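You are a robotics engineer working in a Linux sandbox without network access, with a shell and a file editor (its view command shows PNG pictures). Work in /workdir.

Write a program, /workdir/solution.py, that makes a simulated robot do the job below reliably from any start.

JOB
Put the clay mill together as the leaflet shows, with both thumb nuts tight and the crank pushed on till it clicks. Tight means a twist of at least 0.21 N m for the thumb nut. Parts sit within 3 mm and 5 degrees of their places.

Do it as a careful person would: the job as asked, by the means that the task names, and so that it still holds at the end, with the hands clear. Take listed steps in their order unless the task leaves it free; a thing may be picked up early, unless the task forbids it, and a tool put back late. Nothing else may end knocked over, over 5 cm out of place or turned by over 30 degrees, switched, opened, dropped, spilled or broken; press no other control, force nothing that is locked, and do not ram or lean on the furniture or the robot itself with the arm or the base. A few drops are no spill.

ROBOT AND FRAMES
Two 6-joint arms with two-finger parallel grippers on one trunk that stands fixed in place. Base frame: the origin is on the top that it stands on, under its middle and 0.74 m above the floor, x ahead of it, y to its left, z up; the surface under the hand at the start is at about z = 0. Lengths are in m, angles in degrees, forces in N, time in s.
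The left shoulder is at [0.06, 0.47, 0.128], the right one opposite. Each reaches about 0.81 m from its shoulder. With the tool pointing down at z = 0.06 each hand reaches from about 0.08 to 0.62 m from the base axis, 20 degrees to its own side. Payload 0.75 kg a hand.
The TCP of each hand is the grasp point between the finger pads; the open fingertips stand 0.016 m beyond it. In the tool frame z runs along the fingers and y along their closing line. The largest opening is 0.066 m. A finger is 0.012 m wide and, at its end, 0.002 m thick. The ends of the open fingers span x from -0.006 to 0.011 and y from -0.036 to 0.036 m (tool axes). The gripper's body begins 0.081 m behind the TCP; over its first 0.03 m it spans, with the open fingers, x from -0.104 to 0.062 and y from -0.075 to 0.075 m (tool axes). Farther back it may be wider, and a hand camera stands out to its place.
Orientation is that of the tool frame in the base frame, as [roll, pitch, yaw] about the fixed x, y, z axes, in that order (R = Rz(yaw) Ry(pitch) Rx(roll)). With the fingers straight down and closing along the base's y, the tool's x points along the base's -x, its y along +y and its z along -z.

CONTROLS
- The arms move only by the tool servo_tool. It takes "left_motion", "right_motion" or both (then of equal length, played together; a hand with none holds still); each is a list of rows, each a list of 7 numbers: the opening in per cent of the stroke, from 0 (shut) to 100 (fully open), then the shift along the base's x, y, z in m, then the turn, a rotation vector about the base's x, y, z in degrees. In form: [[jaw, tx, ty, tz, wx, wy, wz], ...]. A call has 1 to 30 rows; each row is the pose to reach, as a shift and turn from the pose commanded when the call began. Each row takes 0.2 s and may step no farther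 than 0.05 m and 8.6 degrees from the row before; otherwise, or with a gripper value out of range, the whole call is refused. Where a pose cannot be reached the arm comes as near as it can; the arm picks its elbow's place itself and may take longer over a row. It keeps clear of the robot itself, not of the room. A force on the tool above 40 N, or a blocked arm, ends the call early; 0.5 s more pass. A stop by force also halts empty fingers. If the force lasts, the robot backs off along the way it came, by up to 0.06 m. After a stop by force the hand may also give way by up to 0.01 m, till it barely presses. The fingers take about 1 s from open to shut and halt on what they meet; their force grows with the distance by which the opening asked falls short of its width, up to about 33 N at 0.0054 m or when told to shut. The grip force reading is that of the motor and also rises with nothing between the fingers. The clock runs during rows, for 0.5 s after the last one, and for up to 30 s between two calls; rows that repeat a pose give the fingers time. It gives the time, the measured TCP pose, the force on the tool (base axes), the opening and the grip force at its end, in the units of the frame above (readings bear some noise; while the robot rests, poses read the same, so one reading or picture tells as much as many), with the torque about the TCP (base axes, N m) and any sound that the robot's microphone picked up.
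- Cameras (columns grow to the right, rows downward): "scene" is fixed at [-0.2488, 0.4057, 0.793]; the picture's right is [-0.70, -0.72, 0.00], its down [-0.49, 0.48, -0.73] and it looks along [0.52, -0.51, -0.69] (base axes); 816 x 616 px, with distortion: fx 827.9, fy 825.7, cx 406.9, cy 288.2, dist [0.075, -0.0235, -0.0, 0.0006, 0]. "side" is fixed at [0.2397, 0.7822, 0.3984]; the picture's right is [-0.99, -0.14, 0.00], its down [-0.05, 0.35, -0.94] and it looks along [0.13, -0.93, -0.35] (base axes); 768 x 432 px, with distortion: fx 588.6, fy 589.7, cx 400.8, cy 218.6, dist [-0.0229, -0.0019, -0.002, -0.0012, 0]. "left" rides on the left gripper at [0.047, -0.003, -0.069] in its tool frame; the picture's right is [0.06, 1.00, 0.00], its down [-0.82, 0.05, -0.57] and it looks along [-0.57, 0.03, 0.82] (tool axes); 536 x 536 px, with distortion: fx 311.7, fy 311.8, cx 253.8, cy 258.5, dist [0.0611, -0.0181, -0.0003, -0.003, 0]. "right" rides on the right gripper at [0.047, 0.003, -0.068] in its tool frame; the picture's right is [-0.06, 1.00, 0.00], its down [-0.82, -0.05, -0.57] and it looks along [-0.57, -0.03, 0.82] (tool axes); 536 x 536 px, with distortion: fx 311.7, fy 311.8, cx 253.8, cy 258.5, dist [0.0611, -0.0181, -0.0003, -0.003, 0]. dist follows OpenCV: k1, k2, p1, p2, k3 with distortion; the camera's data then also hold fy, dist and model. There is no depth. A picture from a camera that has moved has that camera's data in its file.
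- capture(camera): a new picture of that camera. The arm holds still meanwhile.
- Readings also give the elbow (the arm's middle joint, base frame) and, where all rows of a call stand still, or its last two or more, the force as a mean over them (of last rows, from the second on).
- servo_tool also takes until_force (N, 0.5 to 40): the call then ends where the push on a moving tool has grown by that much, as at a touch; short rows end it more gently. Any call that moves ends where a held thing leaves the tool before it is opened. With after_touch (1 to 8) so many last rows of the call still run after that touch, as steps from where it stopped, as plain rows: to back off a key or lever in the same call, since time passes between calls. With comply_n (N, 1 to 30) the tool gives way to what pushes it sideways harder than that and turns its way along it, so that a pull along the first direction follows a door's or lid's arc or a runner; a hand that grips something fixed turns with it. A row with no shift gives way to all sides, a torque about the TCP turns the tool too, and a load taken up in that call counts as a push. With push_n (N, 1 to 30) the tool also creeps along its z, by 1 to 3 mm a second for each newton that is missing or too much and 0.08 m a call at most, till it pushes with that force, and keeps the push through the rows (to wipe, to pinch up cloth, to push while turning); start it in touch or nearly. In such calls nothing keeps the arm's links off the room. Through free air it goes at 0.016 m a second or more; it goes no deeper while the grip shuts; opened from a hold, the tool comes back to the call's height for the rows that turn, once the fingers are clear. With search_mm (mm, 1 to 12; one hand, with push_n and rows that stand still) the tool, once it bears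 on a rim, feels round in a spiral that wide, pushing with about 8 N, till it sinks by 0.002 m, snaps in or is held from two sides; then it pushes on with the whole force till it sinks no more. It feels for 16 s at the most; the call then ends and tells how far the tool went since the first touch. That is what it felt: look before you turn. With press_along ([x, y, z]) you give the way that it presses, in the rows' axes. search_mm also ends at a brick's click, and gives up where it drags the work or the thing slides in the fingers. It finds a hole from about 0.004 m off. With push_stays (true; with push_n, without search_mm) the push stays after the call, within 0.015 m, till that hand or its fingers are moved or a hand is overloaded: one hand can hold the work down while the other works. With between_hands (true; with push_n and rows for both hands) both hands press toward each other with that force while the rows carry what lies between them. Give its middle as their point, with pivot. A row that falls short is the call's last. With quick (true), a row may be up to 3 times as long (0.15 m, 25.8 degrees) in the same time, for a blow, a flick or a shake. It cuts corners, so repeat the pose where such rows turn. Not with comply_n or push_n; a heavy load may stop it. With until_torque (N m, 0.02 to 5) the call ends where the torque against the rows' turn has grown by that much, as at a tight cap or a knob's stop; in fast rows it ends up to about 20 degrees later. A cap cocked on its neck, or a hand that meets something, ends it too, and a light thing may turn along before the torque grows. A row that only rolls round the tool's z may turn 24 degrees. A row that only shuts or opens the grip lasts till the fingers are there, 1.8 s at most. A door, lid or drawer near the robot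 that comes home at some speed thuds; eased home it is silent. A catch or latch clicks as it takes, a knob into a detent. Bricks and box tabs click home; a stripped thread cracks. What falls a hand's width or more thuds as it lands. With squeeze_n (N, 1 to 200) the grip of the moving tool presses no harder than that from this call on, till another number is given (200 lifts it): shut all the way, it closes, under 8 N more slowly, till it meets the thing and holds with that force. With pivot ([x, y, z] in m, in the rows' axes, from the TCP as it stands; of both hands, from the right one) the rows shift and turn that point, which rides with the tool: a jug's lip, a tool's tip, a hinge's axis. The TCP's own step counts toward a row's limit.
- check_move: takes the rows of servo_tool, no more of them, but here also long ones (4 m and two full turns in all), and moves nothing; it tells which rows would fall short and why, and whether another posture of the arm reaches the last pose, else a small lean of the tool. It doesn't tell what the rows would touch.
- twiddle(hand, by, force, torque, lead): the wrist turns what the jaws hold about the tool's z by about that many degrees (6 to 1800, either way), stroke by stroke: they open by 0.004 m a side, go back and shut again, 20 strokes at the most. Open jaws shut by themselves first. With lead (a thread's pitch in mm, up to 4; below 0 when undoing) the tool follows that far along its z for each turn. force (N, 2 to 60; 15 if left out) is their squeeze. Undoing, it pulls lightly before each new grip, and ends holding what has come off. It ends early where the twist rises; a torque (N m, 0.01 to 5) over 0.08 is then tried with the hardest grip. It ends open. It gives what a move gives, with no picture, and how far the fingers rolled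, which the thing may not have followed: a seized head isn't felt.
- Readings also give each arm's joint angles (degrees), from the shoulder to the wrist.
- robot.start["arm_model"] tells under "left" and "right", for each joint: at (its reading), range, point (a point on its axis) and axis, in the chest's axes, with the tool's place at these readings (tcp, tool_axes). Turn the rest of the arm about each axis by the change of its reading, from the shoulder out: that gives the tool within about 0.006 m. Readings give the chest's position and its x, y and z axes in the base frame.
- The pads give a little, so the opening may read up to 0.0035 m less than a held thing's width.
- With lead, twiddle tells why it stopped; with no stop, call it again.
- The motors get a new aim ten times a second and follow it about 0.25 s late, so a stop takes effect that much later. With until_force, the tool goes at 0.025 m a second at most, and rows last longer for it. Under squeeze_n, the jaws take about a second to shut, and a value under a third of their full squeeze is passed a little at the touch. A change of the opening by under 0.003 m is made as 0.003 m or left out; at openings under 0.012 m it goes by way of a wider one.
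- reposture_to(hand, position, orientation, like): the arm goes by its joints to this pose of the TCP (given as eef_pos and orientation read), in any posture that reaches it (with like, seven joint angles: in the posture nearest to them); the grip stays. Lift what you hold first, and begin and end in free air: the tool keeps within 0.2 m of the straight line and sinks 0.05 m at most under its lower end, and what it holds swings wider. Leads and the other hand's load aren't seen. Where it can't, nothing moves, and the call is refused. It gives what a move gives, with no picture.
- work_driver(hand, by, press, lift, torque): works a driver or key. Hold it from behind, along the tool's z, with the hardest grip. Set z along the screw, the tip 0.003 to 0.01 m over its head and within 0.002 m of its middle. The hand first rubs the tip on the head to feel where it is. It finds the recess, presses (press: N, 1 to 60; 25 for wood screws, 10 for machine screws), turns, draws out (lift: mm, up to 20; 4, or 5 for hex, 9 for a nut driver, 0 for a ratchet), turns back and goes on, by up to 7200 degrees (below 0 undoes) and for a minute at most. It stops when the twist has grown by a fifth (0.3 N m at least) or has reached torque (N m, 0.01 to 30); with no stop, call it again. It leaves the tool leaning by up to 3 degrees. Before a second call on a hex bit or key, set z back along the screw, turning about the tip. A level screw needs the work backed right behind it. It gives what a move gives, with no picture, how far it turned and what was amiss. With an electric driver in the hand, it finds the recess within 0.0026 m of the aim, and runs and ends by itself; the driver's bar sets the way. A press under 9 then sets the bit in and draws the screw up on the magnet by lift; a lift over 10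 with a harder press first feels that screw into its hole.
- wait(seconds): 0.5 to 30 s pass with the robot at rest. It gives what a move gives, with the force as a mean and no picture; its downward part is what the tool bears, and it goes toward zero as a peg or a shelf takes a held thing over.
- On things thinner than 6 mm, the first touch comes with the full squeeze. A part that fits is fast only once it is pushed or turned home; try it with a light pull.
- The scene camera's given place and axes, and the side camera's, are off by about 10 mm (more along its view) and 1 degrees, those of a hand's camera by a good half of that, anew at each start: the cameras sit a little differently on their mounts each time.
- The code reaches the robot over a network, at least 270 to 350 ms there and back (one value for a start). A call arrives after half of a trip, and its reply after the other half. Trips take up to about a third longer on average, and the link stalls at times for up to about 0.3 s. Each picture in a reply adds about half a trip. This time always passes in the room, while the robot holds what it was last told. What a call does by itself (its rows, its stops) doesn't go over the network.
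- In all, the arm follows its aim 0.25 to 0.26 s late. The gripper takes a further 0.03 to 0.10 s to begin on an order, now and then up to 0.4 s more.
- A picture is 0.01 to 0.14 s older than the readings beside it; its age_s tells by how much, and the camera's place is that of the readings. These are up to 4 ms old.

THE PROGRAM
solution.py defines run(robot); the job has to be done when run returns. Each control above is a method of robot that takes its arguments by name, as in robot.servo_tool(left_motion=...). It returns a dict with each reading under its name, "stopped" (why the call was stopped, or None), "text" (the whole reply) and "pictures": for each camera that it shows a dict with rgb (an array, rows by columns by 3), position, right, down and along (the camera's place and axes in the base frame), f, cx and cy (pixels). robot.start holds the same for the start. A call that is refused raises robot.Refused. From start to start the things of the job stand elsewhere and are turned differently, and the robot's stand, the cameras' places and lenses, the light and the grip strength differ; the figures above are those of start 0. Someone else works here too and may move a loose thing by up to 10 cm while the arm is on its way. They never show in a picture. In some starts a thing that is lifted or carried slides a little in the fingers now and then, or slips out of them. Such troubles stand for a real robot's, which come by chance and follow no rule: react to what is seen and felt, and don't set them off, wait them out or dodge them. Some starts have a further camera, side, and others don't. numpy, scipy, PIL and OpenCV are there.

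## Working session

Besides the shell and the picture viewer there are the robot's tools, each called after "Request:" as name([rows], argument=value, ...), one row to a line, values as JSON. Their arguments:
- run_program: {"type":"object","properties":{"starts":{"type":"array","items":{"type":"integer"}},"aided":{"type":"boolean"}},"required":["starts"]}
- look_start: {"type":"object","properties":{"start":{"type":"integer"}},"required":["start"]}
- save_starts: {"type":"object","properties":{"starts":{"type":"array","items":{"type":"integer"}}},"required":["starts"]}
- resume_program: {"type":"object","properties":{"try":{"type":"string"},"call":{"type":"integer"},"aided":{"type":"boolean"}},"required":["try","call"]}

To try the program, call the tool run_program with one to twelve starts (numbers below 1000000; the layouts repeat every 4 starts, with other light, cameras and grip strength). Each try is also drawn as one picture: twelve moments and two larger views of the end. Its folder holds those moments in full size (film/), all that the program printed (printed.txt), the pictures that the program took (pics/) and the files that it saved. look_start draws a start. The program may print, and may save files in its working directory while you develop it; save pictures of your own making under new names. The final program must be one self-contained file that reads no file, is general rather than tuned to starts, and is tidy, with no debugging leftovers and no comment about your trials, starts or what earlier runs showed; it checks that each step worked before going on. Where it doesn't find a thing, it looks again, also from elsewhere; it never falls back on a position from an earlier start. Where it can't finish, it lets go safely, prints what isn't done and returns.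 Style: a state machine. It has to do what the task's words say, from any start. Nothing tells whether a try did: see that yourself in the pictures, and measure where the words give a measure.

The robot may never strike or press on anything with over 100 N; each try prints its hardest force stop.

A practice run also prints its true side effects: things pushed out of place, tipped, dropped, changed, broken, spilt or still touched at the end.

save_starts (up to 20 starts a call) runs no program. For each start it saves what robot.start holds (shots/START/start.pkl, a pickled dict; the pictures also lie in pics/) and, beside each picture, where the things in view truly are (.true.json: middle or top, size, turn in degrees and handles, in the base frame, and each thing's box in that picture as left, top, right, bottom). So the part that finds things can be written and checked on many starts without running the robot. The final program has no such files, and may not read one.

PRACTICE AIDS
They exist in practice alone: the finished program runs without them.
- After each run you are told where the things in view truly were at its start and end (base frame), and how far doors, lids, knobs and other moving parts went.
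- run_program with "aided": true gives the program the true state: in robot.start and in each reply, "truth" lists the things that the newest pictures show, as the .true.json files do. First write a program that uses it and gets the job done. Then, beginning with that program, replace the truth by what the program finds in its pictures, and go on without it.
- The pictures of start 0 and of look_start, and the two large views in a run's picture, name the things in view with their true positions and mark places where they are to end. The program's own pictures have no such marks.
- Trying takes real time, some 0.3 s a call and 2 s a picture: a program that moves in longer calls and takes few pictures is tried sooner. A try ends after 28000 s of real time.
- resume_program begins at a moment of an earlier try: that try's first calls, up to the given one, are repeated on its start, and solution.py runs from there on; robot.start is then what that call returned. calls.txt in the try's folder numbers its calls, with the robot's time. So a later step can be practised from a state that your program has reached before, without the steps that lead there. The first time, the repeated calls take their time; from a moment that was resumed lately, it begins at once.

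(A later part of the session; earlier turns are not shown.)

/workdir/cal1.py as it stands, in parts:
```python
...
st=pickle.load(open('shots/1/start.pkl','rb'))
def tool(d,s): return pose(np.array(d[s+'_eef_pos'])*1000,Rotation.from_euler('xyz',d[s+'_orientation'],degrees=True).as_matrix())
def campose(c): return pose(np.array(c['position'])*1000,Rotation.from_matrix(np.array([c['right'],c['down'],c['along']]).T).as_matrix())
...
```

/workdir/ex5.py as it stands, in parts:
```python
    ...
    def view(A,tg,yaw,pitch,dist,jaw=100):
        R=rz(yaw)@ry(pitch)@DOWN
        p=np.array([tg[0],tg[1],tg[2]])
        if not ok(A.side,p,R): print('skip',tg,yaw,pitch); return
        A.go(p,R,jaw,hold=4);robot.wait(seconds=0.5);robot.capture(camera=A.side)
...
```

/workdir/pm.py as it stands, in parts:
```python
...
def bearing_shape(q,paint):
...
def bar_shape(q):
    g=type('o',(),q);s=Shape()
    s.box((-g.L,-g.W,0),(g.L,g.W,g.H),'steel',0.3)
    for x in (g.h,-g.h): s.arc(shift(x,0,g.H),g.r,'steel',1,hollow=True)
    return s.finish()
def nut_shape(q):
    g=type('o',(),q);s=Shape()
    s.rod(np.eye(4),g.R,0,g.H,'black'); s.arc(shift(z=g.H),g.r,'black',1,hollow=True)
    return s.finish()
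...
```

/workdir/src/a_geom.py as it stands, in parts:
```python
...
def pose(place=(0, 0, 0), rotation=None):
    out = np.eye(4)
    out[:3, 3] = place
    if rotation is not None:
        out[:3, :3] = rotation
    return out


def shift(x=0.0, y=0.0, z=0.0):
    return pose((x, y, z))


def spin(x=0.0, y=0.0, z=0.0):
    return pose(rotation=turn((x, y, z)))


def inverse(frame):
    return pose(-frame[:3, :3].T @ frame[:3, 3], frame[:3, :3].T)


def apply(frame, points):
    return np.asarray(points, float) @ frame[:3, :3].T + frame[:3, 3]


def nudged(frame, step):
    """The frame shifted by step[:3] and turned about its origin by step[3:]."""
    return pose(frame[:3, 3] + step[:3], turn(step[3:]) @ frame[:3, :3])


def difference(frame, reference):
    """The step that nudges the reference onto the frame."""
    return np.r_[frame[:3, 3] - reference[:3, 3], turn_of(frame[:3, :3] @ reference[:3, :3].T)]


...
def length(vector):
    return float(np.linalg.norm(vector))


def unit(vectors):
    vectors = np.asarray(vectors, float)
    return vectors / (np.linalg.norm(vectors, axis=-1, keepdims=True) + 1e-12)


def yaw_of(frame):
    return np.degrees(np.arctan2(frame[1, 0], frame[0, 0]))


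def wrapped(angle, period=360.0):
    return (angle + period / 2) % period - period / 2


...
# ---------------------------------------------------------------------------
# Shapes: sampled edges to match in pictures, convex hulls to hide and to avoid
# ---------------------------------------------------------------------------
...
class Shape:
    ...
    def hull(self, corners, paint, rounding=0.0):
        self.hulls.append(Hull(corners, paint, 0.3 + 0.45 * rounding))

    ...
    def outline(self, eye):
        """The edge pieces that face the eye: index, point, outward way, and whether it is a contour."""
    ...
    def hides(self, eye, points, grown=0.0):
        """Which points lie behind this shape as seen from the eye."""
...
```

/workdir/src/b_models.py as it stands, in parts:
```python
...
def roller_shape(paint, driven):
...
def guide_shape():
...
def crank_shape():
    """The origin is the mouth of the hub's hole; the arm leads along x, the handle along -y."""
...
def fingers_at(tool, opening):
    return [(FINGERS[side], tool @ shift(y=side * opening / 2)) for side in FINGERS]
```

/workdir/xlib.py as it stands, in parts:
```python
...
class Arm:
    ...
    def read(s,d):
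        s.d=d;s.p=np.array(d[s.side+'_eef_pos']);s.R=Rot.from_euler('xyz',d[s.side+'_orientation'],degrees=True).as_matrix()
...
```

View /workdir/v/a.png

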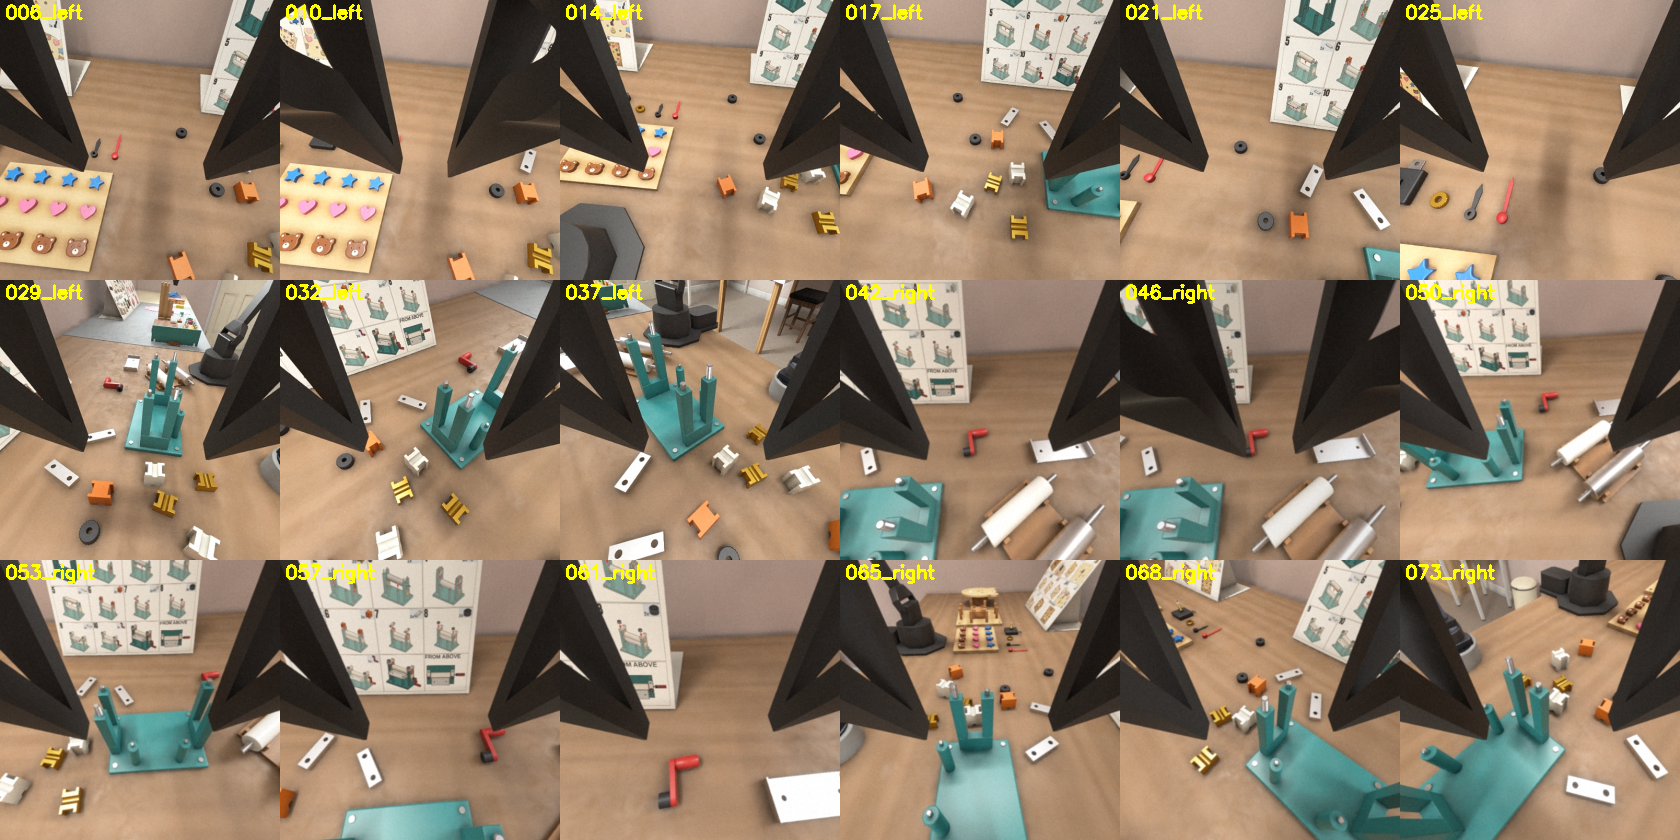

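```bash
cd /workdir && cat > src/c_vision.py <<'E'


# ---------------------------------------------------------------------------
# Pictures, and fitting a shape's pose to what they show
# ---------------------------------------------------------------------------

def ramp(values, zero, one):
    return np.clip((values - zero) / (one - zero), 0, 1)


def camera_of(shot):
    axes = Rotation.from_matrix(np.array([shot["right"], shot["down"], shot["along"]], float).T)
    return pose(np.array(shot["position"]) * 1000, axes.as_matrix())


def colour_logs(rgb):
    """Redness, blueness and lightness of each pixel, as logarithms."""
    logs = np.log(cv2.GaussianBlur(rgb.astype(np.float32), (0, 0), 0.9) + 8)
    return np.dstack([logs[..., 0] - logs[..., 1], logs[..., 2] - logs[..., 1], logs[..., 1]])


def table_colour(shots):
    """The commonest warm colour in the pictures' near halves: it sets the white balance."""
    logs = np.vstack([colour_logs(shot["rgb"])[:int(shot["cy"]) - 40:3, ::3].reshape(-1, 3) for shot in shots])
    logs = logs[(logs[:, 2] > 4.1) & (logs[:, 0] - logs[:, 1] > 0.2)]
    colour = np.median(logs, 0)
    for _ in range(3):
        colour = np.median(logs[np.linalg.norm(logs[:, :2] - colour[:2], axis=1) < 0.12], 0)
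    return colour.astype(np.float32)


class Picture:
    """A hand camera's picture, with the camera's pose and what stands in front of it."""

    def __init__(self, shot, wood, camera, fingers):
        self.rgb = cv2.GaussianBlur(shot["rgb"].astype(np.float32), (0, 0), 0.6)
        self.logs = colour_logs(shot["rgb"]) - wood
        self.size = np.array(self.rgb.shape[1::-1])
        self.focal = np.array([shot["f"], shot.get("fy", shot["f"])])
        self.centre = np.array([shot["cx"], shot["cy"]])
        self.bend = np.array(shot.get("dist", np.zeros(5)), float)
        self.camera, self.fingers = camera, fingers
        self.maps = {}

    def project(self, points):
        seen = apply(inverse(self.camera), points)
        flat = seen[:, :2] / np.maximum(seen[:, 2:], 1)
        square = np.minimum(np.sum(flat * flat, 1, keepdims=True), 2.0)
        k1, k2, p1, p2, _ = self.bend
        u, v = np.clip(flat[:, :1], -1.5, 1.5), np.clip(flat[:, 1:], -1.5, 1.5)
        skew = np.c_[2 * p1 * u * v + p2 * (square + 2 * u * u), p1 * (square + 2 * v * v) + 2 * p2 * u * v]
        return (flat * (1 + k1 * square + k2 * square ** 2) + skew) * self.focal + self.centre

    def rays(self, pixels):
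        flat = (np.reshape(pixels, (-1, 1, 2)) - self.centre) / self.focal
        flat = cv2.undistortPoints(flat, np.eye(3), self.bend).reshape(-1, 2)
        return unit(np.c_[flat, np.ones(len(flat))] @ self.camera[:3, :3].T)

    def at_height(self, pixels, height):
        """Where the pixels' rays meet a level plane."""
        rays, eye = self.rays(pixels), self.camera[:3, 3]
        return eye + rays * ((height - eye[2]) / np.minimum(rays[:, 2:], -0.02))

    def inside(self, points, border=5):
        pixels = self.project(points)
        ahead = apply(inverse(self.camera), points)[:, 2] > 15
        return ahead & (pixels > border).all(1) & (pixels < self.size - 1 - border).all(1)

    def hidden(self, points, blockers):
        """Which points lie behind the fingers or the other shapes."""
        hidden = np.zeros(len(points), bool)
        for things, grown in ((self.fingers, 1.0), (blockers, 0.5)):
            for shape, place in things:
                back = inverse(place)
                hidden |= shape.hides(apply(back, self.camera[:3, 3]), apply(back, points), grown)
        return hidden

    def finger_mask(self):
        if "mask" not in self.maps:
            grid = np.stack(np.meshgrid(*[np.arange(3.5, side + 4, 8) for side in self.size]), -1)
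            far = self.camera[:3, 3] + 400 * self.rays(grid)
            coarse = self.hidden(far, ()).reshape(grid.shape[:2]).astype(np.float32)
            self.maps["mask"] = cv2.resize(coarse, None, fx=8, fy=8)[:self.size[1], :self.size[0]] > 0.3
        return self.maps["mask"]

    def paint(self, name):
        """How much each pixel looks like this paint, from 0 to 1."""
        if name not in self.maps:
            self.maps[name] = paint_map(name, *cv2.split(self.logs)).astype(np.float32)
        return self.maps[name]


def paint_map(name, red, blue, light):
    """Colours are told relative to the table's, so the light and the camera's cast drop out."""
    grey = ramp(blue - red, 0.12, 0.27) * ramp(red, -0.55, -0.42)
    if name == "teal":
        return ramp(red, -0.38, -0.62)
    if name == "red":
        return ramp(red, 0.25, 0.55) * ramp(red + blue, 0.15, 0.4)
    if name == "orange":
        return ramp(red - blue, 0.16, 0.4) * ramp(red + 0.25 * blue, -0.04, 0.04) * ramp(red + blue, 0.35, 0.15)
    if name == "brass":
        return ramp(blue + 0.6 * red, -0.14, -0.34) * ramp(red + 0.25 * blue, 0.04, -0.04)
    if name == "white":
        return ramp(blue - red, 0.08, 0.22) * ramp(red, -0.55, -0.42) * ramp(light, -0.45, -0.15)
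    if name == "steel":
        return grey * ramp(light, -0.7, -0.4)
    if name == "black":
        return grey * ramp(light, 0.05, -0.2)
    return ramp(light, -0.4, -0.8)


def silhouette(picture, shape, place, paints, corner, size):
    """A mask of the shape's bodies of these paints, in a window of the picture."""
    mask = np.zeros((size[1], size[0]), np.uint8)
    hulls = [hull for hull in shape.hulls if hull.paint in paints]
    pixels = picture.project(apply(place, np.vstack([hull.corners for hull in hulls]))) - corner
    pixels = np.round(np.clip(pixels, -2000, 2000) * 8).astype(np.int32)
    for part in np.split(pixels, np.cumsum([len(hull.corners) for hull in hulls])[:-1]):
        cv2.fillConvexPoly(mask, cv2.convexHull(part), 1, shift=3)
    return mask


def sample(image, pixels):
    return cv2.remap(image, pixels.astype(np.float32), None, cv2.INTER_LINEAR, borderMode=cv2.BORDER_REPLICATE)


class Edges:
    """The pieces of a shape's edges that a picture ought to show."""

    def __init__(self, picture, shape, place, blockers, spacing=3.0):
        eye = apply(inverse(place), picture.camera[:3, 3])
        index, points, across, contour = shape.outline(eye)
        world = apply(place, points)
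        pixels = picture.project(world)
        along = (picture.project(world + 0.2 * shape.along[index] @ place[:3, :3].T) - pixels) * 5
        keep = np.flatnonzero(shape.rank[index] * spacing < np.linalg.norm(along, axis=1) * shape.span[index])
        keep = keep[~shape.hides(eye, points[keep])]
        self.possible = max(1, len(keep))
        keep = keep[picture.inside(world[keep])]
        keep = keep[~picture.hidden(world[keep], blockers)]
        self.points, self.pixels, self.paint = points[keep], pixels[keep], shape.paint[index[keep]]
        self.along = unit(along[keep])
        self.normal = np.c_[-self.along[:, 1], self.along[:, 0]]
        outward = picture.project(world[keep] + 0.2 * across[keep] @ place[:3, :3].T) - self.pixels
        self.normal[np.sum(outward * self.normal, 1) < 0] *= -1
        beside = self.points + across[keep] * np.linalg.norm(self.points - eye, axis=1, keepdims=True) / 130
        self.outer = contour[keep] & ~shape.hides(eye, eye + 6 * (beside - eye))

    def match(self, picture, reach):
        """For each piece: how far along its normal the likeliest edge lies, and how much it counts."""
        steps = np.arange(-reach - 3, reach + 3.01, 0.5)
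        line = self.pixels[:, None] + steps[None, :, None] * self.normal[:, None]
        profile = sum(sample(picture.rgb, line + k * self.along[:, None]) for k in (-1.3, 0, 1.3)) / 3
        tint = np.zeros(line.shape[:2], np.float32)
        for paint in np.unique(self.paint):
            tint[self.paint == paint] = sample(picture.paint(PAINTS[paint]), line[self.paint == paint])
        slope = profile[:, 7:-5] - profile[:, 5:-7]
        mean = slope.mean(2, keepdims=True)
        strength = np.sqrt(mean[..., 0] ** 2 + 6 * np.mean((slope - mean) ** 2, 2))
        contrast = strength / np.sqrt(profile[:, 6:-6].mean(2) + 20)
        within, beyond = np.maximum(tint[:, 1:-11], tint[:, 3:-9]), tint[:, 11:-1]
        fitting = np.where(self.outer[:, None], 0.1 + 0.25 * within + 0.65 * np.clip(within - beyond, 0, 1),
                           0.15 + 0.45 * np.maximum(within, beyond))
        worth = ramp(contrast, 0.12, 0.6) * fitting
        steps = steps[6:-6]
        peak = np.zeros(strength.shape, bool)
        peak[:, 1:-1] = (strength[:, 1:-1] >= strength[:, 2:]) & (strength[:, 1:-1] > strength[:, :-2])
        score = peak * worth * (1 + 0.15 * np.minimum(contrast, 3)) * np.exp(-0.5 * (steps / (0.6 * reach)) ** 2)
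        rows, best = np.arange(len(score)), np.clip(score.argmax(1), 1, len(steps) - 2)
        before, top, after = (strength[rows, best + k] for k in (-1, 0, 1))
        offset = steps[best] + np.clip(0.25 * (before - after) / np.minimum(before - 2 * top + after, -1e-6), -0.5, 0.5)
        return offset, worth[rows, best] * peak[rows, best]


class Fit:
    """A fitted pose, how surely the picture fixes it, and how much of the outline was found."""

    def __init__(self, place, information=np.zeros((6, 6)), support=0.0, shown=0.0):
        self.place, self.information, self.support, self.shown = place, information, support, shown


def refine(picture, shape, start, spread, blockers=(), reaches=(8, 5, 3, 3), expected=None):
    """Draws the pose onto the picture's edges; it is expected within the spread (6 numbers)."""
    place, expected = start, start if expected is None else expected
    prior = np.diag(1 / np.array(spread, float) ** 2)
    for reach in reaches:
        edges = Edges(picture, shape, place, blockers)
        if len(edges.points) < 8:
            return Fit(start)
        offset, worth = edges.match(picture, reach)
        world = apply(place, edges.points)
        pull = np.stack([np.sum((picture.project(world + 0.01 * axis) - edges.pixels) * edges.normal, 1)
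                         for axis in np.eye(3)], 1) * 100
        jacobian = np.c_[pull, np.radians(np.cross(world - place[:3, 3], pull))]
        step, drift = np.zeros(6), difference(expected, place)
        for tolerance in (0.5 * reach, 0.3 * reach, 0.2 * reach):
            weight = worth / (1 + ((offset - jacobian @ step) / tolerance) ** 2) ** 2
            information = jacobian.T @ (jacobian * weight[:, None])
            step = np.linalg.solve(information + prior, jacobian.T @ (weight * offset) + prior @ drift)
        place = nudged(place, step)
    found = np.minimum(worth / 0.6, 1) * ramp(np.abs(offset - jacobian @ step), 1.6, 0.7)
    share = np.where(edges.outer, 1.0, 0.3)
    return Fit(place, information, float(found @ share / share.sum()), len(edges.points) / edges.possible)


def best_shift(picture, shape, place, paints, tint, reach):
    """Slides the silhouette over a paint map: how well it covers the paint at best, and the pose there."""
    pixels = picture.project(apply(place, shape.corners))
    low, high = np.floor(pixels.min(0)).astype(int) - 8, np.ceil(pixels.max(0)).astype(int) + 8
    low, high = np.maximum(low, -60), np.minimum(high, picture.size + 60)
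    if (high - low < 20).any():
        return -1.0, place
    mask = silhouette(picture, shape, place, paints, low, high - low)
    if mask.sum() < 20:
        return -1.0, place
    ring = cv2.dilate(mask, np.ones((13, 13), np.uint8)) - cv2.dilate(mask, np.ones((3, 3), np.uint8))
    kernel = (mask / mask.sum() - 0.8 * ring / max(1, ring.sum())).astype(np.float32)
    window = cv2.warpAffine(tint, np.c_[np.eye(2), reach - low], tuple(int(n) for n in high - low + 2 * reach),
                            flags=cv2.INTER_NEAREST, borderValue=0.3)
    _, score, _, spot = cv2.minMaxLoc(cv2.matchTemplate(window, kernel, cv2.TM_CCORR))
    middle = apply(place, [shape.middle])
    moved = picture.at_height(picture.project(middle) + spot - reach, middle[0, 2]) - middle
    return score, shift(*moved[0]) @ place


def paint_cover(picture, paints):
    """The paints' map, undecided where the fingers cover the view."""
    tint = np.max([picture.paint(paint) for paint in paints], 0)
    return np.where(picture.finger_mask(), np.float32(0.3), tint)


def seeds_of(picture, tint, height, least, stride):
    """Places on a level plane where patches of paint of at least this area (mm2) show."""
    solid = cv2.morphologyEx((tint > 0.5).astype(np.uint8), cv2.MORPH_OPEN, np.ones((3, 3), np.uint8))
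    count, labels = cv2.connectedComponents(solid)
    rows, columns = (2 * axis for axis in np.nonzero(solid[::2, ::2]))
    if not len(rows):
        return []
    points = picture.at_height(np.c_[columns, rows].astype(float), height)
    areas = (2 * np.linalg.norm(points - picture.camera[:3, 3], axis=1) / picture.focal[0]) ** 2
    cells = np.c_[labels[rows, columns], np.zeros((len(rows), 2))]
    for label in range(1, count):
        mine = cells[:, 0] == label
        if mine.any():
            low, extent = points[mine, :2].min(0), np.ptp(points[mine, :2], axis=0) + 1e-6
            cells[mine, 1:] = np.floor((points[mine, :2] - low) / extent * np.ceil(extent / stride))
    _, groups = np.unique(cells, axis=0, return_inverse=True)
    groups = groups.ravel()
    return [points[groups == k].mean(0) for k in np.flatnonzero(np.bincount(groups, areas) > least)]


def match_lying(picture, shape, lying, paints, tint, seed, period, reach):
    """The best few poses of a shape that lies like this near the seed, turned any way about the vertical."""
    middle = apply(lying, shape.middle)
    found = []
    for yaw in np.arange(0, period, 15.0):
        place = shift(seed[0], seed[1]) @ spin(z=yaw) @ shift(-middle[0], -middle[1]) @ lying
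        found.append(best_shift(picture, shape, place, paints, tint, reach))
    found.sort(key=lambda match: -match[0])
    return [best_shift(picture, shape, place, paints, tint, 8) for _, place in found[:3]]
E
cat > src/d_arm.py <<'E'


# ---------------------------------------------------------------------------
# The arms: kinematics, and what their readings and cameras are off by
# ---------------------------------------------------------------------------

UPPER_ARM, FOREARM, WRIST = np.array([59.4, 0.0, 300.0]), 300.0, 199.7
JOINT_LOW, JOINT_HIGH = np.array([-170, -100, 20, -170, 10, -171]), np.array([170, 68, 170, 170, 123, 171])


def forward(shoulder, joints):
    return (shift(*shoulder) @ spin(z=joints[0]) @ spin(y=joints[1]) @ shift(*UPPER_ARM) @ spin(y=joints[2])
            @ shift(z=FOREARM) @ spin(z=joints[3]) @ spin(y=joints[4]) @ spin(z=joints[5]) @ shift(z=WRIST))


def joints_for(shoulder, tool):
    """Elbow up; beyond its reach the arm comes out straight, which the joint limits rule out."""
    wrist = tool[:3, 3] - WRIST * tool[:3, 2] - shoulder
    upper, span = length(UPPER_ARM), length(wrist)
    lean = np.degrees(np.arctan2(length(wrist[:2]), wrist[2]))
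    at_shoulder, at_wrist = (np.degrees(np.arccos(np.clip((a * a + span * span - b * b) / (2 * a * span), -1, 1)))
                             for a, b in ((upper, FOREARM), (FOREARM, upper)))
    waist = np.degrees(np.arctan2(wrist[1], wrist[0]))
    lift = lean - at_shoulder - np.degrees(np.arctan2(UPPER_ARM[0], UPPER_ARM[2]))
    rest = inverse(spin(z=waist) @ spin(y=lean + at_wrist)) @ tool
    roll, pitch = np.degrees(np.arctan2(rest[1, 2], rest[0, 2])), np.degrees(np.arccos(np.clip(rest[2, 2], -1, 1)))
    twist = yaw_of(inverse(spin(z=roll) @ spin(y=pitch)) @ rest)
    return np.array([waist, lift, lean + at_wrist - lift, roll, pitch, twist])


def reading_of(reply, side):
    angles = Rotation.from_euler("xyz", reply[side + "_orientation"], degrees=True)
    return pose(np.array(reply[side + "_eef_pos"]) * 1000, angles.as_matrix())


class Kinematics:
    """Turns an arm's readings into true poses and back."""

    ERROR_SPREAD = np.array([2.5] * 6 + [3.0, 3.0, 1.5])

    def __init__(self, start, side):
        chest = pose(np.array(start["chest position"]) * 1000, np.array(start["chest axes"]).T)
        self.shoulder = apply(chest, np.array(start["arm_model"][side]["point"][1]) * 1000)
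        self.mount = inverse(reading_of(start, side)) @ camera_of(start["pictures"][side])
        self.errors = np.zeros(9)

    def true(self, reading, errors=None):
        errors = self.errors if errors is None else errors
        return forward(self.shoulder + errors[6:], joints_for(self.shoulder, reading) + errors[:6])

    def joints(self, tool):
        return joints_for(self.shoulder + self.errors[6:], tool) - self.errors[:6]

    def reading(self, tool):
        return forward(self.shoulder, self.joints(tool))

    def reaches(self, tool, spare=0.0):
        joints = self.joints(tool)
        return bool(np.all(joints > JOINT_LOW + (0, 0, 10 + spare, 0, 0, 0)) and np.all(joints < JOINT_HIGH))


def fit_mount(kinematics, wood, shots):
    """Finds the camera's true place on the hand from how it sees the two fingers; shots are (picture, opening)."""
    told, mount = kinematics.mount, kinematics.mount
    prior = np.diag(1 / np.array([5, 5, 5, 0.4, 0.4, 0.4]) ** 2)
    pictures = [Picture(shot, wood, mount, ()) for shot, _ in shots]
    for reach in (40, 30, 20, 12, 6, 3, 3):
        rows, offsets, weights = [], [], []
        for picture, (_, opening) in zip(pictures, shots):
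            picture.camera = mount
            for shape, place in fingers_at(HERE, opening):
                edges = Edges(picture, shape, place, ())
                edges.outer[:] = True
                offset, worth = edges.match(picture, reach)
                world = apply(place, edges.points)
                pull = np.stack([np.sum((picture.project(world - 0.01 * axis) - edges.pixels) * edges.normal, 1)
                                 for axis in np.eye(3)], 1) * 100
                rows.append(np.c_[pull, np.radians(np.cross(world - mount[:3, 3], pull))])
                offsets.append(offset)
                weights.append(worth * (worth > 0.4))
        jacobian, offset, worth = np.vstack(rows), np.concatenate(offsets), np.concatenate(weights)
        step = np.zeros(6)
        for tolerance in (reach, 0.4 * reach, 0.2 * reach):
            weight = 0.3 * worth / (1 + ((offset - jacobian @ step) / tolerance) ** 2) ** 2
            step = np.linalg.solve(jacobian.T @ (jacobian * weight[:, None]) + prior,
                                   jacobian.T @ (weight * offset) + prior @ difference(told, mount))
        mount = nudged(mount, step)
    return mount, float(np.mean((worth > 0) & (np.abs(offset) < 1.0)))


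def calibrate(arms, sightings, frame):
    """Fits both arms' errors and the frame's place to sightings: (side, reading, frame as the camera saw it)."""
    sides = list(arms)
    middle = shift(z=70)
    mounts = [arms[side].mount for side in sides]

    def unpack(values):
        return (values[:18].reshape(2, 9), [nudged(mount, step) for mount, step in zip(mounts, values[18:30].reshape(2, 6))],
                nudged(frame, np.r_[values[30:32], 0, 0, 0, values[32]]))

    def misses(values):
        errors, moved, place = unpack(values)
        return np.array([difference(arms[side].true(reading, errors[sides.index(side)]) @ moved[sides.index(side)]
                                    @ seen @ middle, place @ middle) for side, reading, seen in sightings])

    def residuals(values):
        spread = np.r_[Kinematics.ERROR_SPREAD, Kinematics.ERROR_SPREAD, ([0.5] * 3 + [0.25] * 3) * 2, 99, 99, 99]
        scaled = misses(values) / [0.7, 0.7, 0.7, 0.2, 0.2, 0.2]
        return np.r_[(scaled / (1 + (scaled / 3) ** 2) ** 0.25).ravel(), values / spread]

    values = least_squares(residuals, np.r_[arms[sides[0]].errors, arms[sides[1]].errors, np.zeros(15)], max_nfev=12).x
    return (*unpack(values), misses(values))
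E
cat > lib.py <<'E'
import glob,json,pickle,time,sys,os
for f in sorted(glob.glob('/workdir/src/[a-d]_*.py')): exec(compile(open(f).read(),f,'exec'))
np.set_printoptions(precision=2,suppress=True,linewidth=200)
def load_shot(path):
    c=json.load(open(path+'.json'));c['rgb']=cv2.imread(path+'.png')[...,::-1].copy();return c
def load_run(run):
    L=pickle.load(open(run+'/log.pkl','rb'));st=dict(L[0][2]);st['pictures']={s:load_shot(run+'/pics/000_'+s) for s in ('left','right')}
    out=[];last=st
    for name,kw,d,fn in L[1:]:
        if 'left_eef_pos' in d: last=d
        if fn: s=fn[4:];out.append((s,load_shot(run+'/pics/'+fn),last[s+'_gripper_width']*1000,fn,last))
    return st,out
def overlay(pic,items,k=1.5,blockers=()):
    im=cv2.resize(pic.rgb[...,::-1].clip(0,255).astype(np.uint8),None,fx=k,fy=k,interpolation=cv2.INTER_CUBIC)
    for sh,T in items:
        e=Edges(pic,sh,T,blockers)
        for p,c in zip(e.pixels,e.outer):
            cv2.circle(im,(int((p[0]*k+(k-1)/2)*16),int((p[1]*k+(k-1)/2)*16)),12,(0,255,255) if c else (255,0,255),-1,cv2.LINE_AA,4)
    return cv2.rotate(im,cv2.ROTATE_180)
def grid(ims,cols,out='/workdir/v/a.png'):
    ims=list(ims)
    while len(ims)%cols: ims.append(ims[0]*0)
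    cv2.imwrite(out,np.vstack([np.hstack(ims[i:i+cols]) for i in range(0,len(ims),cols)]))
E
cat > t1.py <<'E'
from lib import *
res={}
for run in sorted(glob.glob('runs/008_*')):
    t0=time.time();st,shots=load_run(run);K={s:Kinematics(st,s) for s in ('left','right')};wood={};told={}
    for s in K:
        mine=[x for x in shots if x[0]==s];wood[s]=table_colour([x[1] for x in mine[:3]]);told[s]=K[s].mount
        K[s].mount,q=fit_mount(K[s],wood[s],[(x[1],x[2]) for x in mine[:2]])
        print(run,s,wood[s],difference(K[s].mount,told[s]),round(q,2))
    sight=[];F=None
    def pic(x):
        s=x[0];r=camera_of(x[1])@inverse(told[s]);T=K[s].true(r);return Picture(x[1],wood[s],T@K[s].mount,fingers_at(T,x[2])),r
    sup=[]
    for x in shots:
        p,r=pic(x);tint=paint_cover(p,['teal']);best=None
        for seed in seeds_of(p,tint,30,5000,400):
            if length(seed[:2])>550: continue
            for sc,T in match_lying(p,FRAME,HERE,['teal'],tint,seed,360,50):
                f=refine(p,FRAME,T,[15,15,15,4,4,10],reaches=(14,10,7,5,3,3))
                if best is None or f.support>best.support: best=f
        if best:
            sup.append((x[3],round(best.support,2),round(best.shown,2),round(yaw_of(best.place))))
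            if best.support>0.6 and best.shown>0.45: sight.append((x[0],r,inverse(p.camera)@best.place));F=best.place
    print(sup)
    F=shift(*F[:2,3])@spin(z=yaw_of(F))
    E,M,F,miss=calibrate(K,sight,F)
    print(E,F[:3,3],yaw_of(F),np.abs(miss).max(0),[difference(m,K[s].mount) for m,s in zip(M,K)],time.time()-t0)
    res[run]=(E,M,F,wood,told)
pickle.dump(res,open('t1.pkl','wb'))
E
export OPENBLAS_NUM_THREADS=1; python3 t1.py
```

```text
runs/008_start0 left [ 0.22 -0.25  4.92] [ 2.93  3.95 -3.13  0.04  0.23 -0.15] 0.83
runs/008_start0 right [ 0.26 -0.24  4.76] [-2.83 -0.84 -1.48 -0.21  0.52  0.23] 0.82
[('017_left', 0.66, 0.24, -3), ('029_left', 0.91, 1.0, -3), ('032_left', 0.87, 0.7, -3), ('037_left', 0.86, 0.78, -2), ('042_right', 0.75, 0.41, 0), ('046_right', 0.74, 0.41, 0), ('050_right', 0.81, 0.64, 0), ('053_right', 0.76, 0.84, 0), ('057_right', 0.05, 0.26, -45), ('065_right', 0.14, 1.0, 0), ('068_right', 0.82, 0.67, -1), ('073_right', 0.82, 0.62, 0)]
[[ 1.43 -0.2   0.03 -2.68  0.14 -1.94  0.2   0.27  0.12]
 [ 0.86  0.32 -0.24 -1.09 -1.73 -0.25 -0.21 -0.28  0.08]] [ 284.82 -109.61    0.  ] 0.6090116996222179 [0.29 0.33 0.63 0.23 0.17 0.17] [array([ 0.15,  0.06, -0.03,  0.05,  0.02, -0.03]), array([ 0.12,  0.03, -0.01, -0.02,  0.08, -0.01])] 4.266787767410278
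runs/008_start11 left [ 0.21 -0.22  5.01] [-2.09 -1.38  4.46 -0.47  0.15  0.73] 0.83
runs/008_start11 right [ 0.2  -0.19  5.13] [ 2.9   0.77 -9.02 -0.25  0.06 -0.12] 0.84
[('006_left', 0.08, 0.26, -4), ('010_left', 0.07, 0.25, -6), ('013_left', 0.5, 0.13, -179), ('017_left', 0.79, 0.7, 1), ('021_left', 0.07, 0.31, -179), ('029_left', 0.93, 1.0, 1), ('032_left', 0.81, 0.99, 1), ('037_left', 0.83, 0.92, 1), ('042_right', 0.94, 0.25, -3), ('046_right', 0.93, 0.25, -3), ('050_right', 0.56, 0.18, 176), ('053_right', 0.87, 0.7, -3), ('065_right', 0.84, 1.0, -2), ('069_right', 0.8, 0.91, -2), ('073_right', 0.82, 0.84, -3)]
[[ 0.4  -0.41 -0.13 -2.17 -1.48  1.23 -0.02  1.25 -0.17]
 [-0.66 -0.44  0.24  1.61 -0.82 -2.79  0.02 -1.26 -0.07]] [283.09 -10.99   0.  ] -0.22343284906358094 [0.34 0.35 0.62 0.1  0.12 0.17] [array([-0.11, -0.07,  0.  ,  0.25, -0.01,  0.03]), array([-0.06,  0.09, -0.02, -0.14, -0.06, -0.05])] 4.74557089805603
runs/008_start13 left [ 0.2  -0.21  5.14] [ 6.33 -4.15 -0.89 -0.25  0.26  0.  ] 0.81
runs/008_start13 right [ 0.24 -0.2   4.95] [ 9.18 -0.63 -7.66  0.53  0.5  -0.26] 0.83
[('006_left', 0.08, 0.22, 32), ('010_left', 0.08, 0.23, 32), ('014_left', 0.68, 0.21, 0), ('017_left', 0.71, 0.75, -1), ('021_left', 0.08, 0.24, 174), ('030_left', 0.87, 1.0, -1), ('033_left', 0.81, 0.8, -1), ('038_left', 0.79, 0.92, 0), ('043_right', 0.38, 0.21, -3), ('047_right', 0.45, 0.2, -6), ('051_right', 0.32, 0.29, -2), ('054_right', 0.88, 0.77, -2), ('066_right', 0.87, 1.0, -3), ('070_right', 0.78, 0.92, -2), ('074_right', 0.77, 0.91, -2)]
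[[-0.21  0.08 -0.16 -0.5   0.85 -0.24 -0.08 -0.16  0.24]
 [-0.7   0.21  0.05  0.15  3.14 -1.99  0.09  0.18  0.08]] [274.47 -11.61   0.  ] -0.7972512660366669 [0.57 0.1  0.63 0.16 0.14 0.28] [array([ 0.21, -0.12, -0.03, -0.07,  0.18,  0.02]), array([-0.07,  0.07,  0.  , -0.03,  0.08, -0.04])] 5.783059358596802
runs/008_start2 left [ 0.2  -0.24  4.93] [ 1.62  2.25 -2.4  -0.12  0.1   0.37] 0.82
runs/008_start2 right [ 0.22 -0.23  5.1 ] [-1.15 -6.14 -0.14 -0.19  0.7   0.32] 0.83
[('013_left', 0.21, 0.32, 0), ('017_left', 0.77, 0.72, -1), ('021_left', 0.06, 0.31, 180), ('029_left', 0.93, 1.0, -1), ('033_left', 0.82, 0.88, -1), ('037_left', 0.81, 0.96, -1), ('042_right', 0.11, 0.21, 5), ('046_right', 0.13, 0.23, 155), ('050_right', 0.26, 0.25, 177), ('053_right', 0.87, 0.72, -2), ('065_right', 0.8, 1.0, -3), ('069_right', 0.8, 0.93, -2), ('073_right', 0.8, 0.87, -2)]
[[-0.53  0.2   0.23  1.89 -0.62 -0.75  0.02 -2.32  0.08]
 [ 0.86  0.46 -0.21 -3.    0.03 -1.61 -0.03  2.33  0.11]] [281.4  -10.28   0.  ] -0.1956700676111322 [0.45 0.36 0.78 0.16 0.18 0.19] [array([ 0.09, -0.24,  0.02, -0.05, -0.05,  0.04]), array([ 0.1 ,  0.1 , -0.01,  0.02,  0.09, -0.04])] 5.14940881729126
runs/008_start3 left [ 0.28 -0.27  4.94] [ 7.63 -0.63 -4.8  -0.02  0.2   0.06] 0.82
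runs/008_start3 right [ 0.25 -0.26  5.11] [ 2.63 -1.19  5.06 -0.29 -0.13  0.28] 0.82
[('006_left', 0.26, 0.24, 0), ('010_left', 0.27, 0.23, 1), ('014_left', 0.26, 0.34, -2), ('017_left', 0.84, 0.77, 1), ('021_left', 0.55, 0.19, 0), ('029_left', 0.92, 1.0, 0), ('033_left', 0.83, 0.95, 0), ('037_left', 0.83, 0.91, 1), ('042_right', 0.94, 0.24, -3), ('046_right', 0.95, 0.24, -3), ('050_right', 0.35, 0.3, 178), ('053_right', 0.85, 0.76, -3), ('057_right', 0.29, 0.25, -180), ('065_right', 0.82, 1.0, -2), ('069_right', 0.77, 0.94, -2), ('073_right', 0.82, 0.9, -3)]
[[ 0.33 -0.33 -0.2  -2.12 -1.58  0.94 -0.02  2.04 -0.08]
 [-0.55 -0.41  0.19  1.53 -0.87 -2.77  0.02 -2.04 -0.08]] [282.3  -10.81   0.  ] -0.14138931229233526 [0.18 0.34 0.78 0.12 0.09 0.2 ] [array([ 0.08,  0.06, -0.02,  0.2 ,  0.13, -0.01]), array([-0.03,  0.04, -0.02, -0.12, -0.06, -0.04])] 5.598399639129639
runs/008_start4 left [ 0.19 -0.22  5.07] [-1.35 -1.51  1.95  0.06 -0.15 -0.14] 0.8
runs/008_start4 right [ 0.2  -0.22  4.96] [-3.36  0.81  5.12 -0.11  0.12  0.54] 0.81
[('017_left', 0.66, 0.19, 177), ('029_left', 0.91, 1.0, -3), ('032_left', 0.8, 0.66, -3), ('037_left', 0.84, 0.94, -2), ('042_right', 0.82, 0.37, 0), ('046_right', 0.81, 0.37, 0), ('050_right', 0.86, 0.66, 0), ('053_right', 0.79, 0.9, 0), ('057_right', 0.04, 0.25, -45), ('065_right', 0.15, 1.0, 1), ('068_right', 0.83, 0.63, 0), ('073_right', 0.86, 0.59, 0)]
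[[ 1.45 -0.19  0.12 -2.65 -0.02 -1.94  0.19  0.01  0.03]
 [ 0.78  0.31 -0.09 -1.14 -1.84 -0.21 -0.2  -0.02  0.13]] [ 285.85 -109.68    0.  ] 0.6161934909922768 [0.43 0.24 0.66 0.19 0.15 0.12] [array([-0.01,  0.04, -0.01, -0.  , -0.17, -0.03]), array([ 0.29,  0.26, -0.01, -0.02,  0.  , -0.05])] 4.948285102844238
runs/008_start6 left [ 0.22 -0.27  5.04] [ 4.99 -1.04  2.59 -0.38  0.22  0.44] 0.8
runs/008_start6 right [ 0.23 -0.26  5.12] [-5.3  -4.71 -6.2   0.22  0.16  0.32] 0.82
[('013_left', 0.74, 0.2, -1), ('017_left', 0.68, 0.76, -1), ('021_left', 0.05, 0.3, 180), ('029_left', 0.86, 1.0, -1), ('033_left', 0.74, 0.84, -1), ('037_left', 0.79, 0.9, -1), ('042_right', 0.08, 0.21, -173), ('046_right', 0.82, 0.1, 84), ('050_right', 0.42, 0.19, 178), ('053_right', 0.76, 0.68, -2), ('057_right', 0.07, 0.19, -1), ('066_right', 0.84, 1.0, -3), ('070_right', 0.79, 0.92, -2), ('074_right', 0.82, 0.86, -2)]
[[-0.6   0.22  0.18  1.79 -0.55 -0.97  0.02 -2.58  0.29]
 [ 0.95  0.27 -0.06 -3.01  0.01 -1.62 -0.03  2.59  0.16]] [280.18  -9.87   0.  ] -0.084973749525295 [0.31 0.23 0.79 0.25 0.27 0.26] [array([ 0.21, -0.09, -0.04, -0.1 , -0.04,  0.01]), array([ 0.05,  0.23, -0.01, -0.04,  0.02, -0.06])] 5.435142993927002
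runs/008_start9 left [ 0.2  -0.19  5.11] [-3.07  7.37 -7.48 -0.06 -0.01 -0.55] 0.85
runs/008_start9 right [ 0.22 -0.23  4.9 ] [ 3.74  2.1  -3.75  0.14  0.57  0.04] 0.83
[('017_left', 0.74, 0.65, -1), ('021_left', 0.05, 0.31, 180), ('029_left', 0.93, 1.0, -1), ('032_left', 0.8, 0.99, -1), ('037_left', 0.81, 0.95, 0), ('042_right', 0.2, 0.23, -5), ('046_right', 0.15, 0.25, -8), ('050_right', 0.3, 0.35, -3), ('053_right', 0.86, 0.71, -2), ('065_right', 0.82, 1.0, -2), ('069_right', 0.81, 0.89, -2), ('073_right', 0.79, 0.89, -2)]
[[-0.15  0.09 -0.1  -0.62  0.64 -0.17 -0.09 -0.42  0.22]
 [-0.85  0.23 -0.05  0.2   3.37 -2.    0.1   0.45  0.28]] [274.85 -11.93   0.  ] -0.752666053784279 [0.61 0.32 0.95 0.14 0.13 0.18] [array([ 0.14, -0.23, -0.01, -0.14, -0.04,  0.05]), array([ 0.03,  0.13, -0.05, -0.12,  0.1 , -0.05])] 5.064407825469971
```

```bash
cd /workdir && cat >> lib.py <<'E'
SH={'brass bearing':bearing_shape('brass',22,False,True),'middle bearing':bearing_shape('white',38,True,True),'top bearing':bearing_shape('orange',32,True,False),'bridge bar':bar_shape(),'thumb nut':nut_shape(),'drive roller':roller_shape('steel',True),'top roller':roller_shape('white',False),'feed guide':guide_shape(),'crank':crank_shape()}
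def true_pose(t):
    n=t['name'];c=np.array(t['centre'])*1000;y=t['yaw']
    if 'roller' in n or n=='crank':
        if n=='top roller': y=wrapped(y,180)
        R=spin(z=y)
    else: R=spin(z=y+90)
    return shift(*c)@R@shift(*-SH[n].middle)
def truths(run):
    L=pickle.load(open(run+'/log.pkl','rb'));out=[]
    for l in L:
        for t in l[2].get('truth',[]):
            if t['name'] in SH and not any(n==t['name'] and length(T[:2,3]-true_pose(t)[:2,3])<5 for n,T in out): out.append((t['name'],true_pose(t)))
    return out
def pictures008(run):
    E,M,F,wood,told=pickle.load(open('/workdir/t1.pkl','rb'))[run];st,shots=load_run(run);K={s:Kinematics(st,s) for s in ('left','right')}
    for i,s in enumerate(K): K[s].errors=E[i];K[s].mount=M[i]
    for x in shots:
        s=x[0];T=K[s].true(camera_of(x[1])@inverse(told[s]));p=Picture(x[1],wood[s],T@K[s].mount,fingers_at(T,x[2]));p.name=x[3];p.frame=F
        yield p
E
cat > t2.py <<'E'
from lib import *
D={}
for run in sorted(glob.glob('runs/008_*')):
    tr=truths(run);print(run,len(tr))
    for p in pictures008(run):
        items=[(SH[n],T) for n,T in tr]+[(FRAME,p.frame)]
        ms=[]
        for k,(sh,T) in enumerate(items):
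            for paint in set(h.paint for h in sh.hulls):
                if (apply(inverse(p.camera)@T,sh.corners)[:,2]>20).all(): ms.append((k,paint,silhouette(p,sh,T,[paint],np.zeros(2),p.size)))
        tot=sum(cv2.dilate(m,np.ones((9,9),np.uint8)) for _,_,m in ms)+cv2.dilate(p.finger_mask().astype(np.uint8),np.ones((15,15),np.uint8))
        for k,paint,m in ms:
            sel=(cv2.erode(m,np.ones((7,7),np.uint8))>0)&(tot==1)
            if sel.sum()>30:
                v=p.logs[sel];D.setdefault((tr[k][0] if k<len(tr) else 'frame',paint),[]).append(v[np.random.randint(len(v),size=100)])
        g=np.random.randint(536,size=(1500,2));P=p.at_height(g.astype(float),0);ok=(tot[g[:,1],g[:,0]]==0)&(P[:,0]>150)&(P[:,0]<520)&(P[:,1]<350)&(P[:,1]>-150)
        D.setdefault(('table',''),[]).append(p.logs[g[ok,1],g[ok,0]][:150])
        sel=cv2.erode(p.finger_mask().astype(np.uint8),np.ones((15,15),np.uint8))>0;v=p.logs[sel];D.setdefault(('finger',''),[]).append(v[np.random.randint(len(v),size=100)])
D={k:np.vstack(v) for k,v in D.items()};pickle.dump(D,open('t2.pkl','wb'))
for k,v in D.items(): print(k,len(v),*np.percentile(v,[3,20,50,80,97],axis=0).T,{n:round(float(paint_map(n,*v.T).mean()),2) for n in PAINTS if paint_map(n,*v.T).mean()>0.05})
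im=np.full((700,1400,3),30,np.uint8)
col={'teal':(160,160,0),'steel':(255,150,150),'brass':(0,220,220),'white':(255,255,255),'orange':(0,130,255),'black':(255,0,255),'red':(0,0,255)}
for (n,paint),v in sorted(D.items(),key=lambda a:a[0][1]):
    c=col.get(paint,(0,200,0) if n=='table' else (90,90,90))
    for r,b,l in v[np.random.randint(len(v),size=2500 if n!='table' else 8000)]:
        cv2.circle(im,(int(380+r*230),int(200-b*300)),0,c);cv2.circle(im,(int(1100+(b-r)*250),int(200-l*200)),0,c)
cv2.imwrite('v/a.png',im)
E
export OPENBLAS_NUM_THREADS=1; python3 t2.py
```

```text
runs/008_start0 14
runs/008_start11 14
runs/008_start13 14
runs/008_start2 14
runs/008_start3 14
runs/008_start4 14
runs/008_start6 14
runs/008_start9 14
('middle bearing', 'white') 13300 [-0.22 -0.19 -0.14 -0.06 -0.03] [0.   0.05 0.12 0.18 0.23] [-0.43 -0.14  0.22  0.46  0.61] {'steel': 0.6, 'white': 0.69}
('top bearing', 'orange') 9200 [-0.13  0.08  0.27  0.5   0.55] [-0.9  -0.71 -0.31 -0.14 -0.05] [-0.94 -0.64 -0.05  0.23  0.37] {'orange': 0.72, 'finger': 0.23}
('brass bearing', 'brass') 14200 [-0.21 -0.05  0.08  0.22  0.29] [-1.36 -1.01 -0.7  -0.32  0.13] [-0.91 -0.57 -0.14  0.24  0.54] {'steel': 0.06, 'brass': 0.72, 'white': 0.07, 'orange': 0.14, 'finger': 0.18}
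('thumb nut', 'black') 12500 [-0.19 -0.17 -0.15 -0.07  0.04] [-0.01  0.12  0.2   0.21  0.23] [-1.55 -1.12 -0.61 -0.36 -0.15] {'steel': 0.41, 'white': 0.14, 'black': 0.78, 'finger': 0.53}
('table', '') 18658 [-0.07 -0.02  0.    0.02  0.03] [-0.05 -0.02 -0.    0.02  0.05] [-0.33 -0.11  0.03  0.16  0.32] {}
('finger', '') 14400 [-0.15 -0.1  -0.06 -0.03  0.02] [-0.01  0.06  0.1   0.14  0.19] [-1.71 -1.42 -1.21 -0.99 -0.03] {'black': 0.35, 'finger': 0.94}
('bridge bar', 'steel') 15600 [-0.25 -0.2  -0.18 -0.12  0.01] [-0.01  0.15  0.19  0.22  0.26] [-0.46  0.07  0.38  0.49  0.64] {'steel': 0.86, 'white': 0.87}
('frame', 'teal') 12400 [-1.01 -0.8  -0.67 -0.52 -0.33] [0.1  0.16 0.19 0.2  0.22] [-0.69 -0.41 -0.08  0.24  0.47] {'teal': 0.81, 'steel': 0.16, 'brass': 0.44, 'white': 0.15, 'finger': 0.08}
('drive roller', 'steel') 5000 [-0.22 -0.17 -0.1  -0.02  0.06] [-0.07  0.05  0.14  0.2   0.25] [-0.51 -0.25  0.06  0.35  0.53] {'steel': 0.59, 'white': 0.63, 'black': 0.1}
('top roller', 'white') 5300 [-0.25 -0.21 -0.19 -0.13 -0.  ] [0.   0.13 0.18 0.21 0.26] [-0.21  0.28  0.45  0.53  0.62] {'steel': 0.89, 'white': 0.93}
('feed guide', 'steel') 5400 [-0.24 -0.19 -0.13 -0.07  0.02] [-0.02  0.12  0.18  0.2   0.26] [-0.46 -0.11  0.16  0.4   0.53] {'steel': 0.79, 'white': 0.82, 'black': 0.12}
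('crank', 'red') 6800 [0.05 0.52 0.75 0.88 0.97] [-0.05  0.02  0.1   0.15  0.18] [-1.46 -1.14 -0.69 -0.35  0.03] {'red': 0.86, 'finger': 0.59}
('frame', 'steel') 1800 [-0.24 -0.18 -0.14 -0.11 -0.08] [0.12 0.16 0.18 0.21 0.24] [-0.28 -0.09  0.11  0.32  0.54] {'steel': 0.95, 'white': 0.96, 'black': 0.2}
('top roller', 'steel') 3500 [-0.21 -0.15 -0.07  0.02  0.05] [-0.06 -0.02  0.11  0.19  0.22] [-0.55 -0.31 -0.03  0.24  0.44] {'steel': 0.48, 'white': 0.5, 'black': 0.07}
('crank', 'black') 3000 [-0.19 -0.16 -0.12 -0.05  0.01] [-0.    0.08  0.17  0.2   0.22] [-1.52 -1.02 -0.62 -0.18  0.15] {'steel': 0.31, 'white': 0.18, 'black': 0.62, 'finger': 0.52}
```

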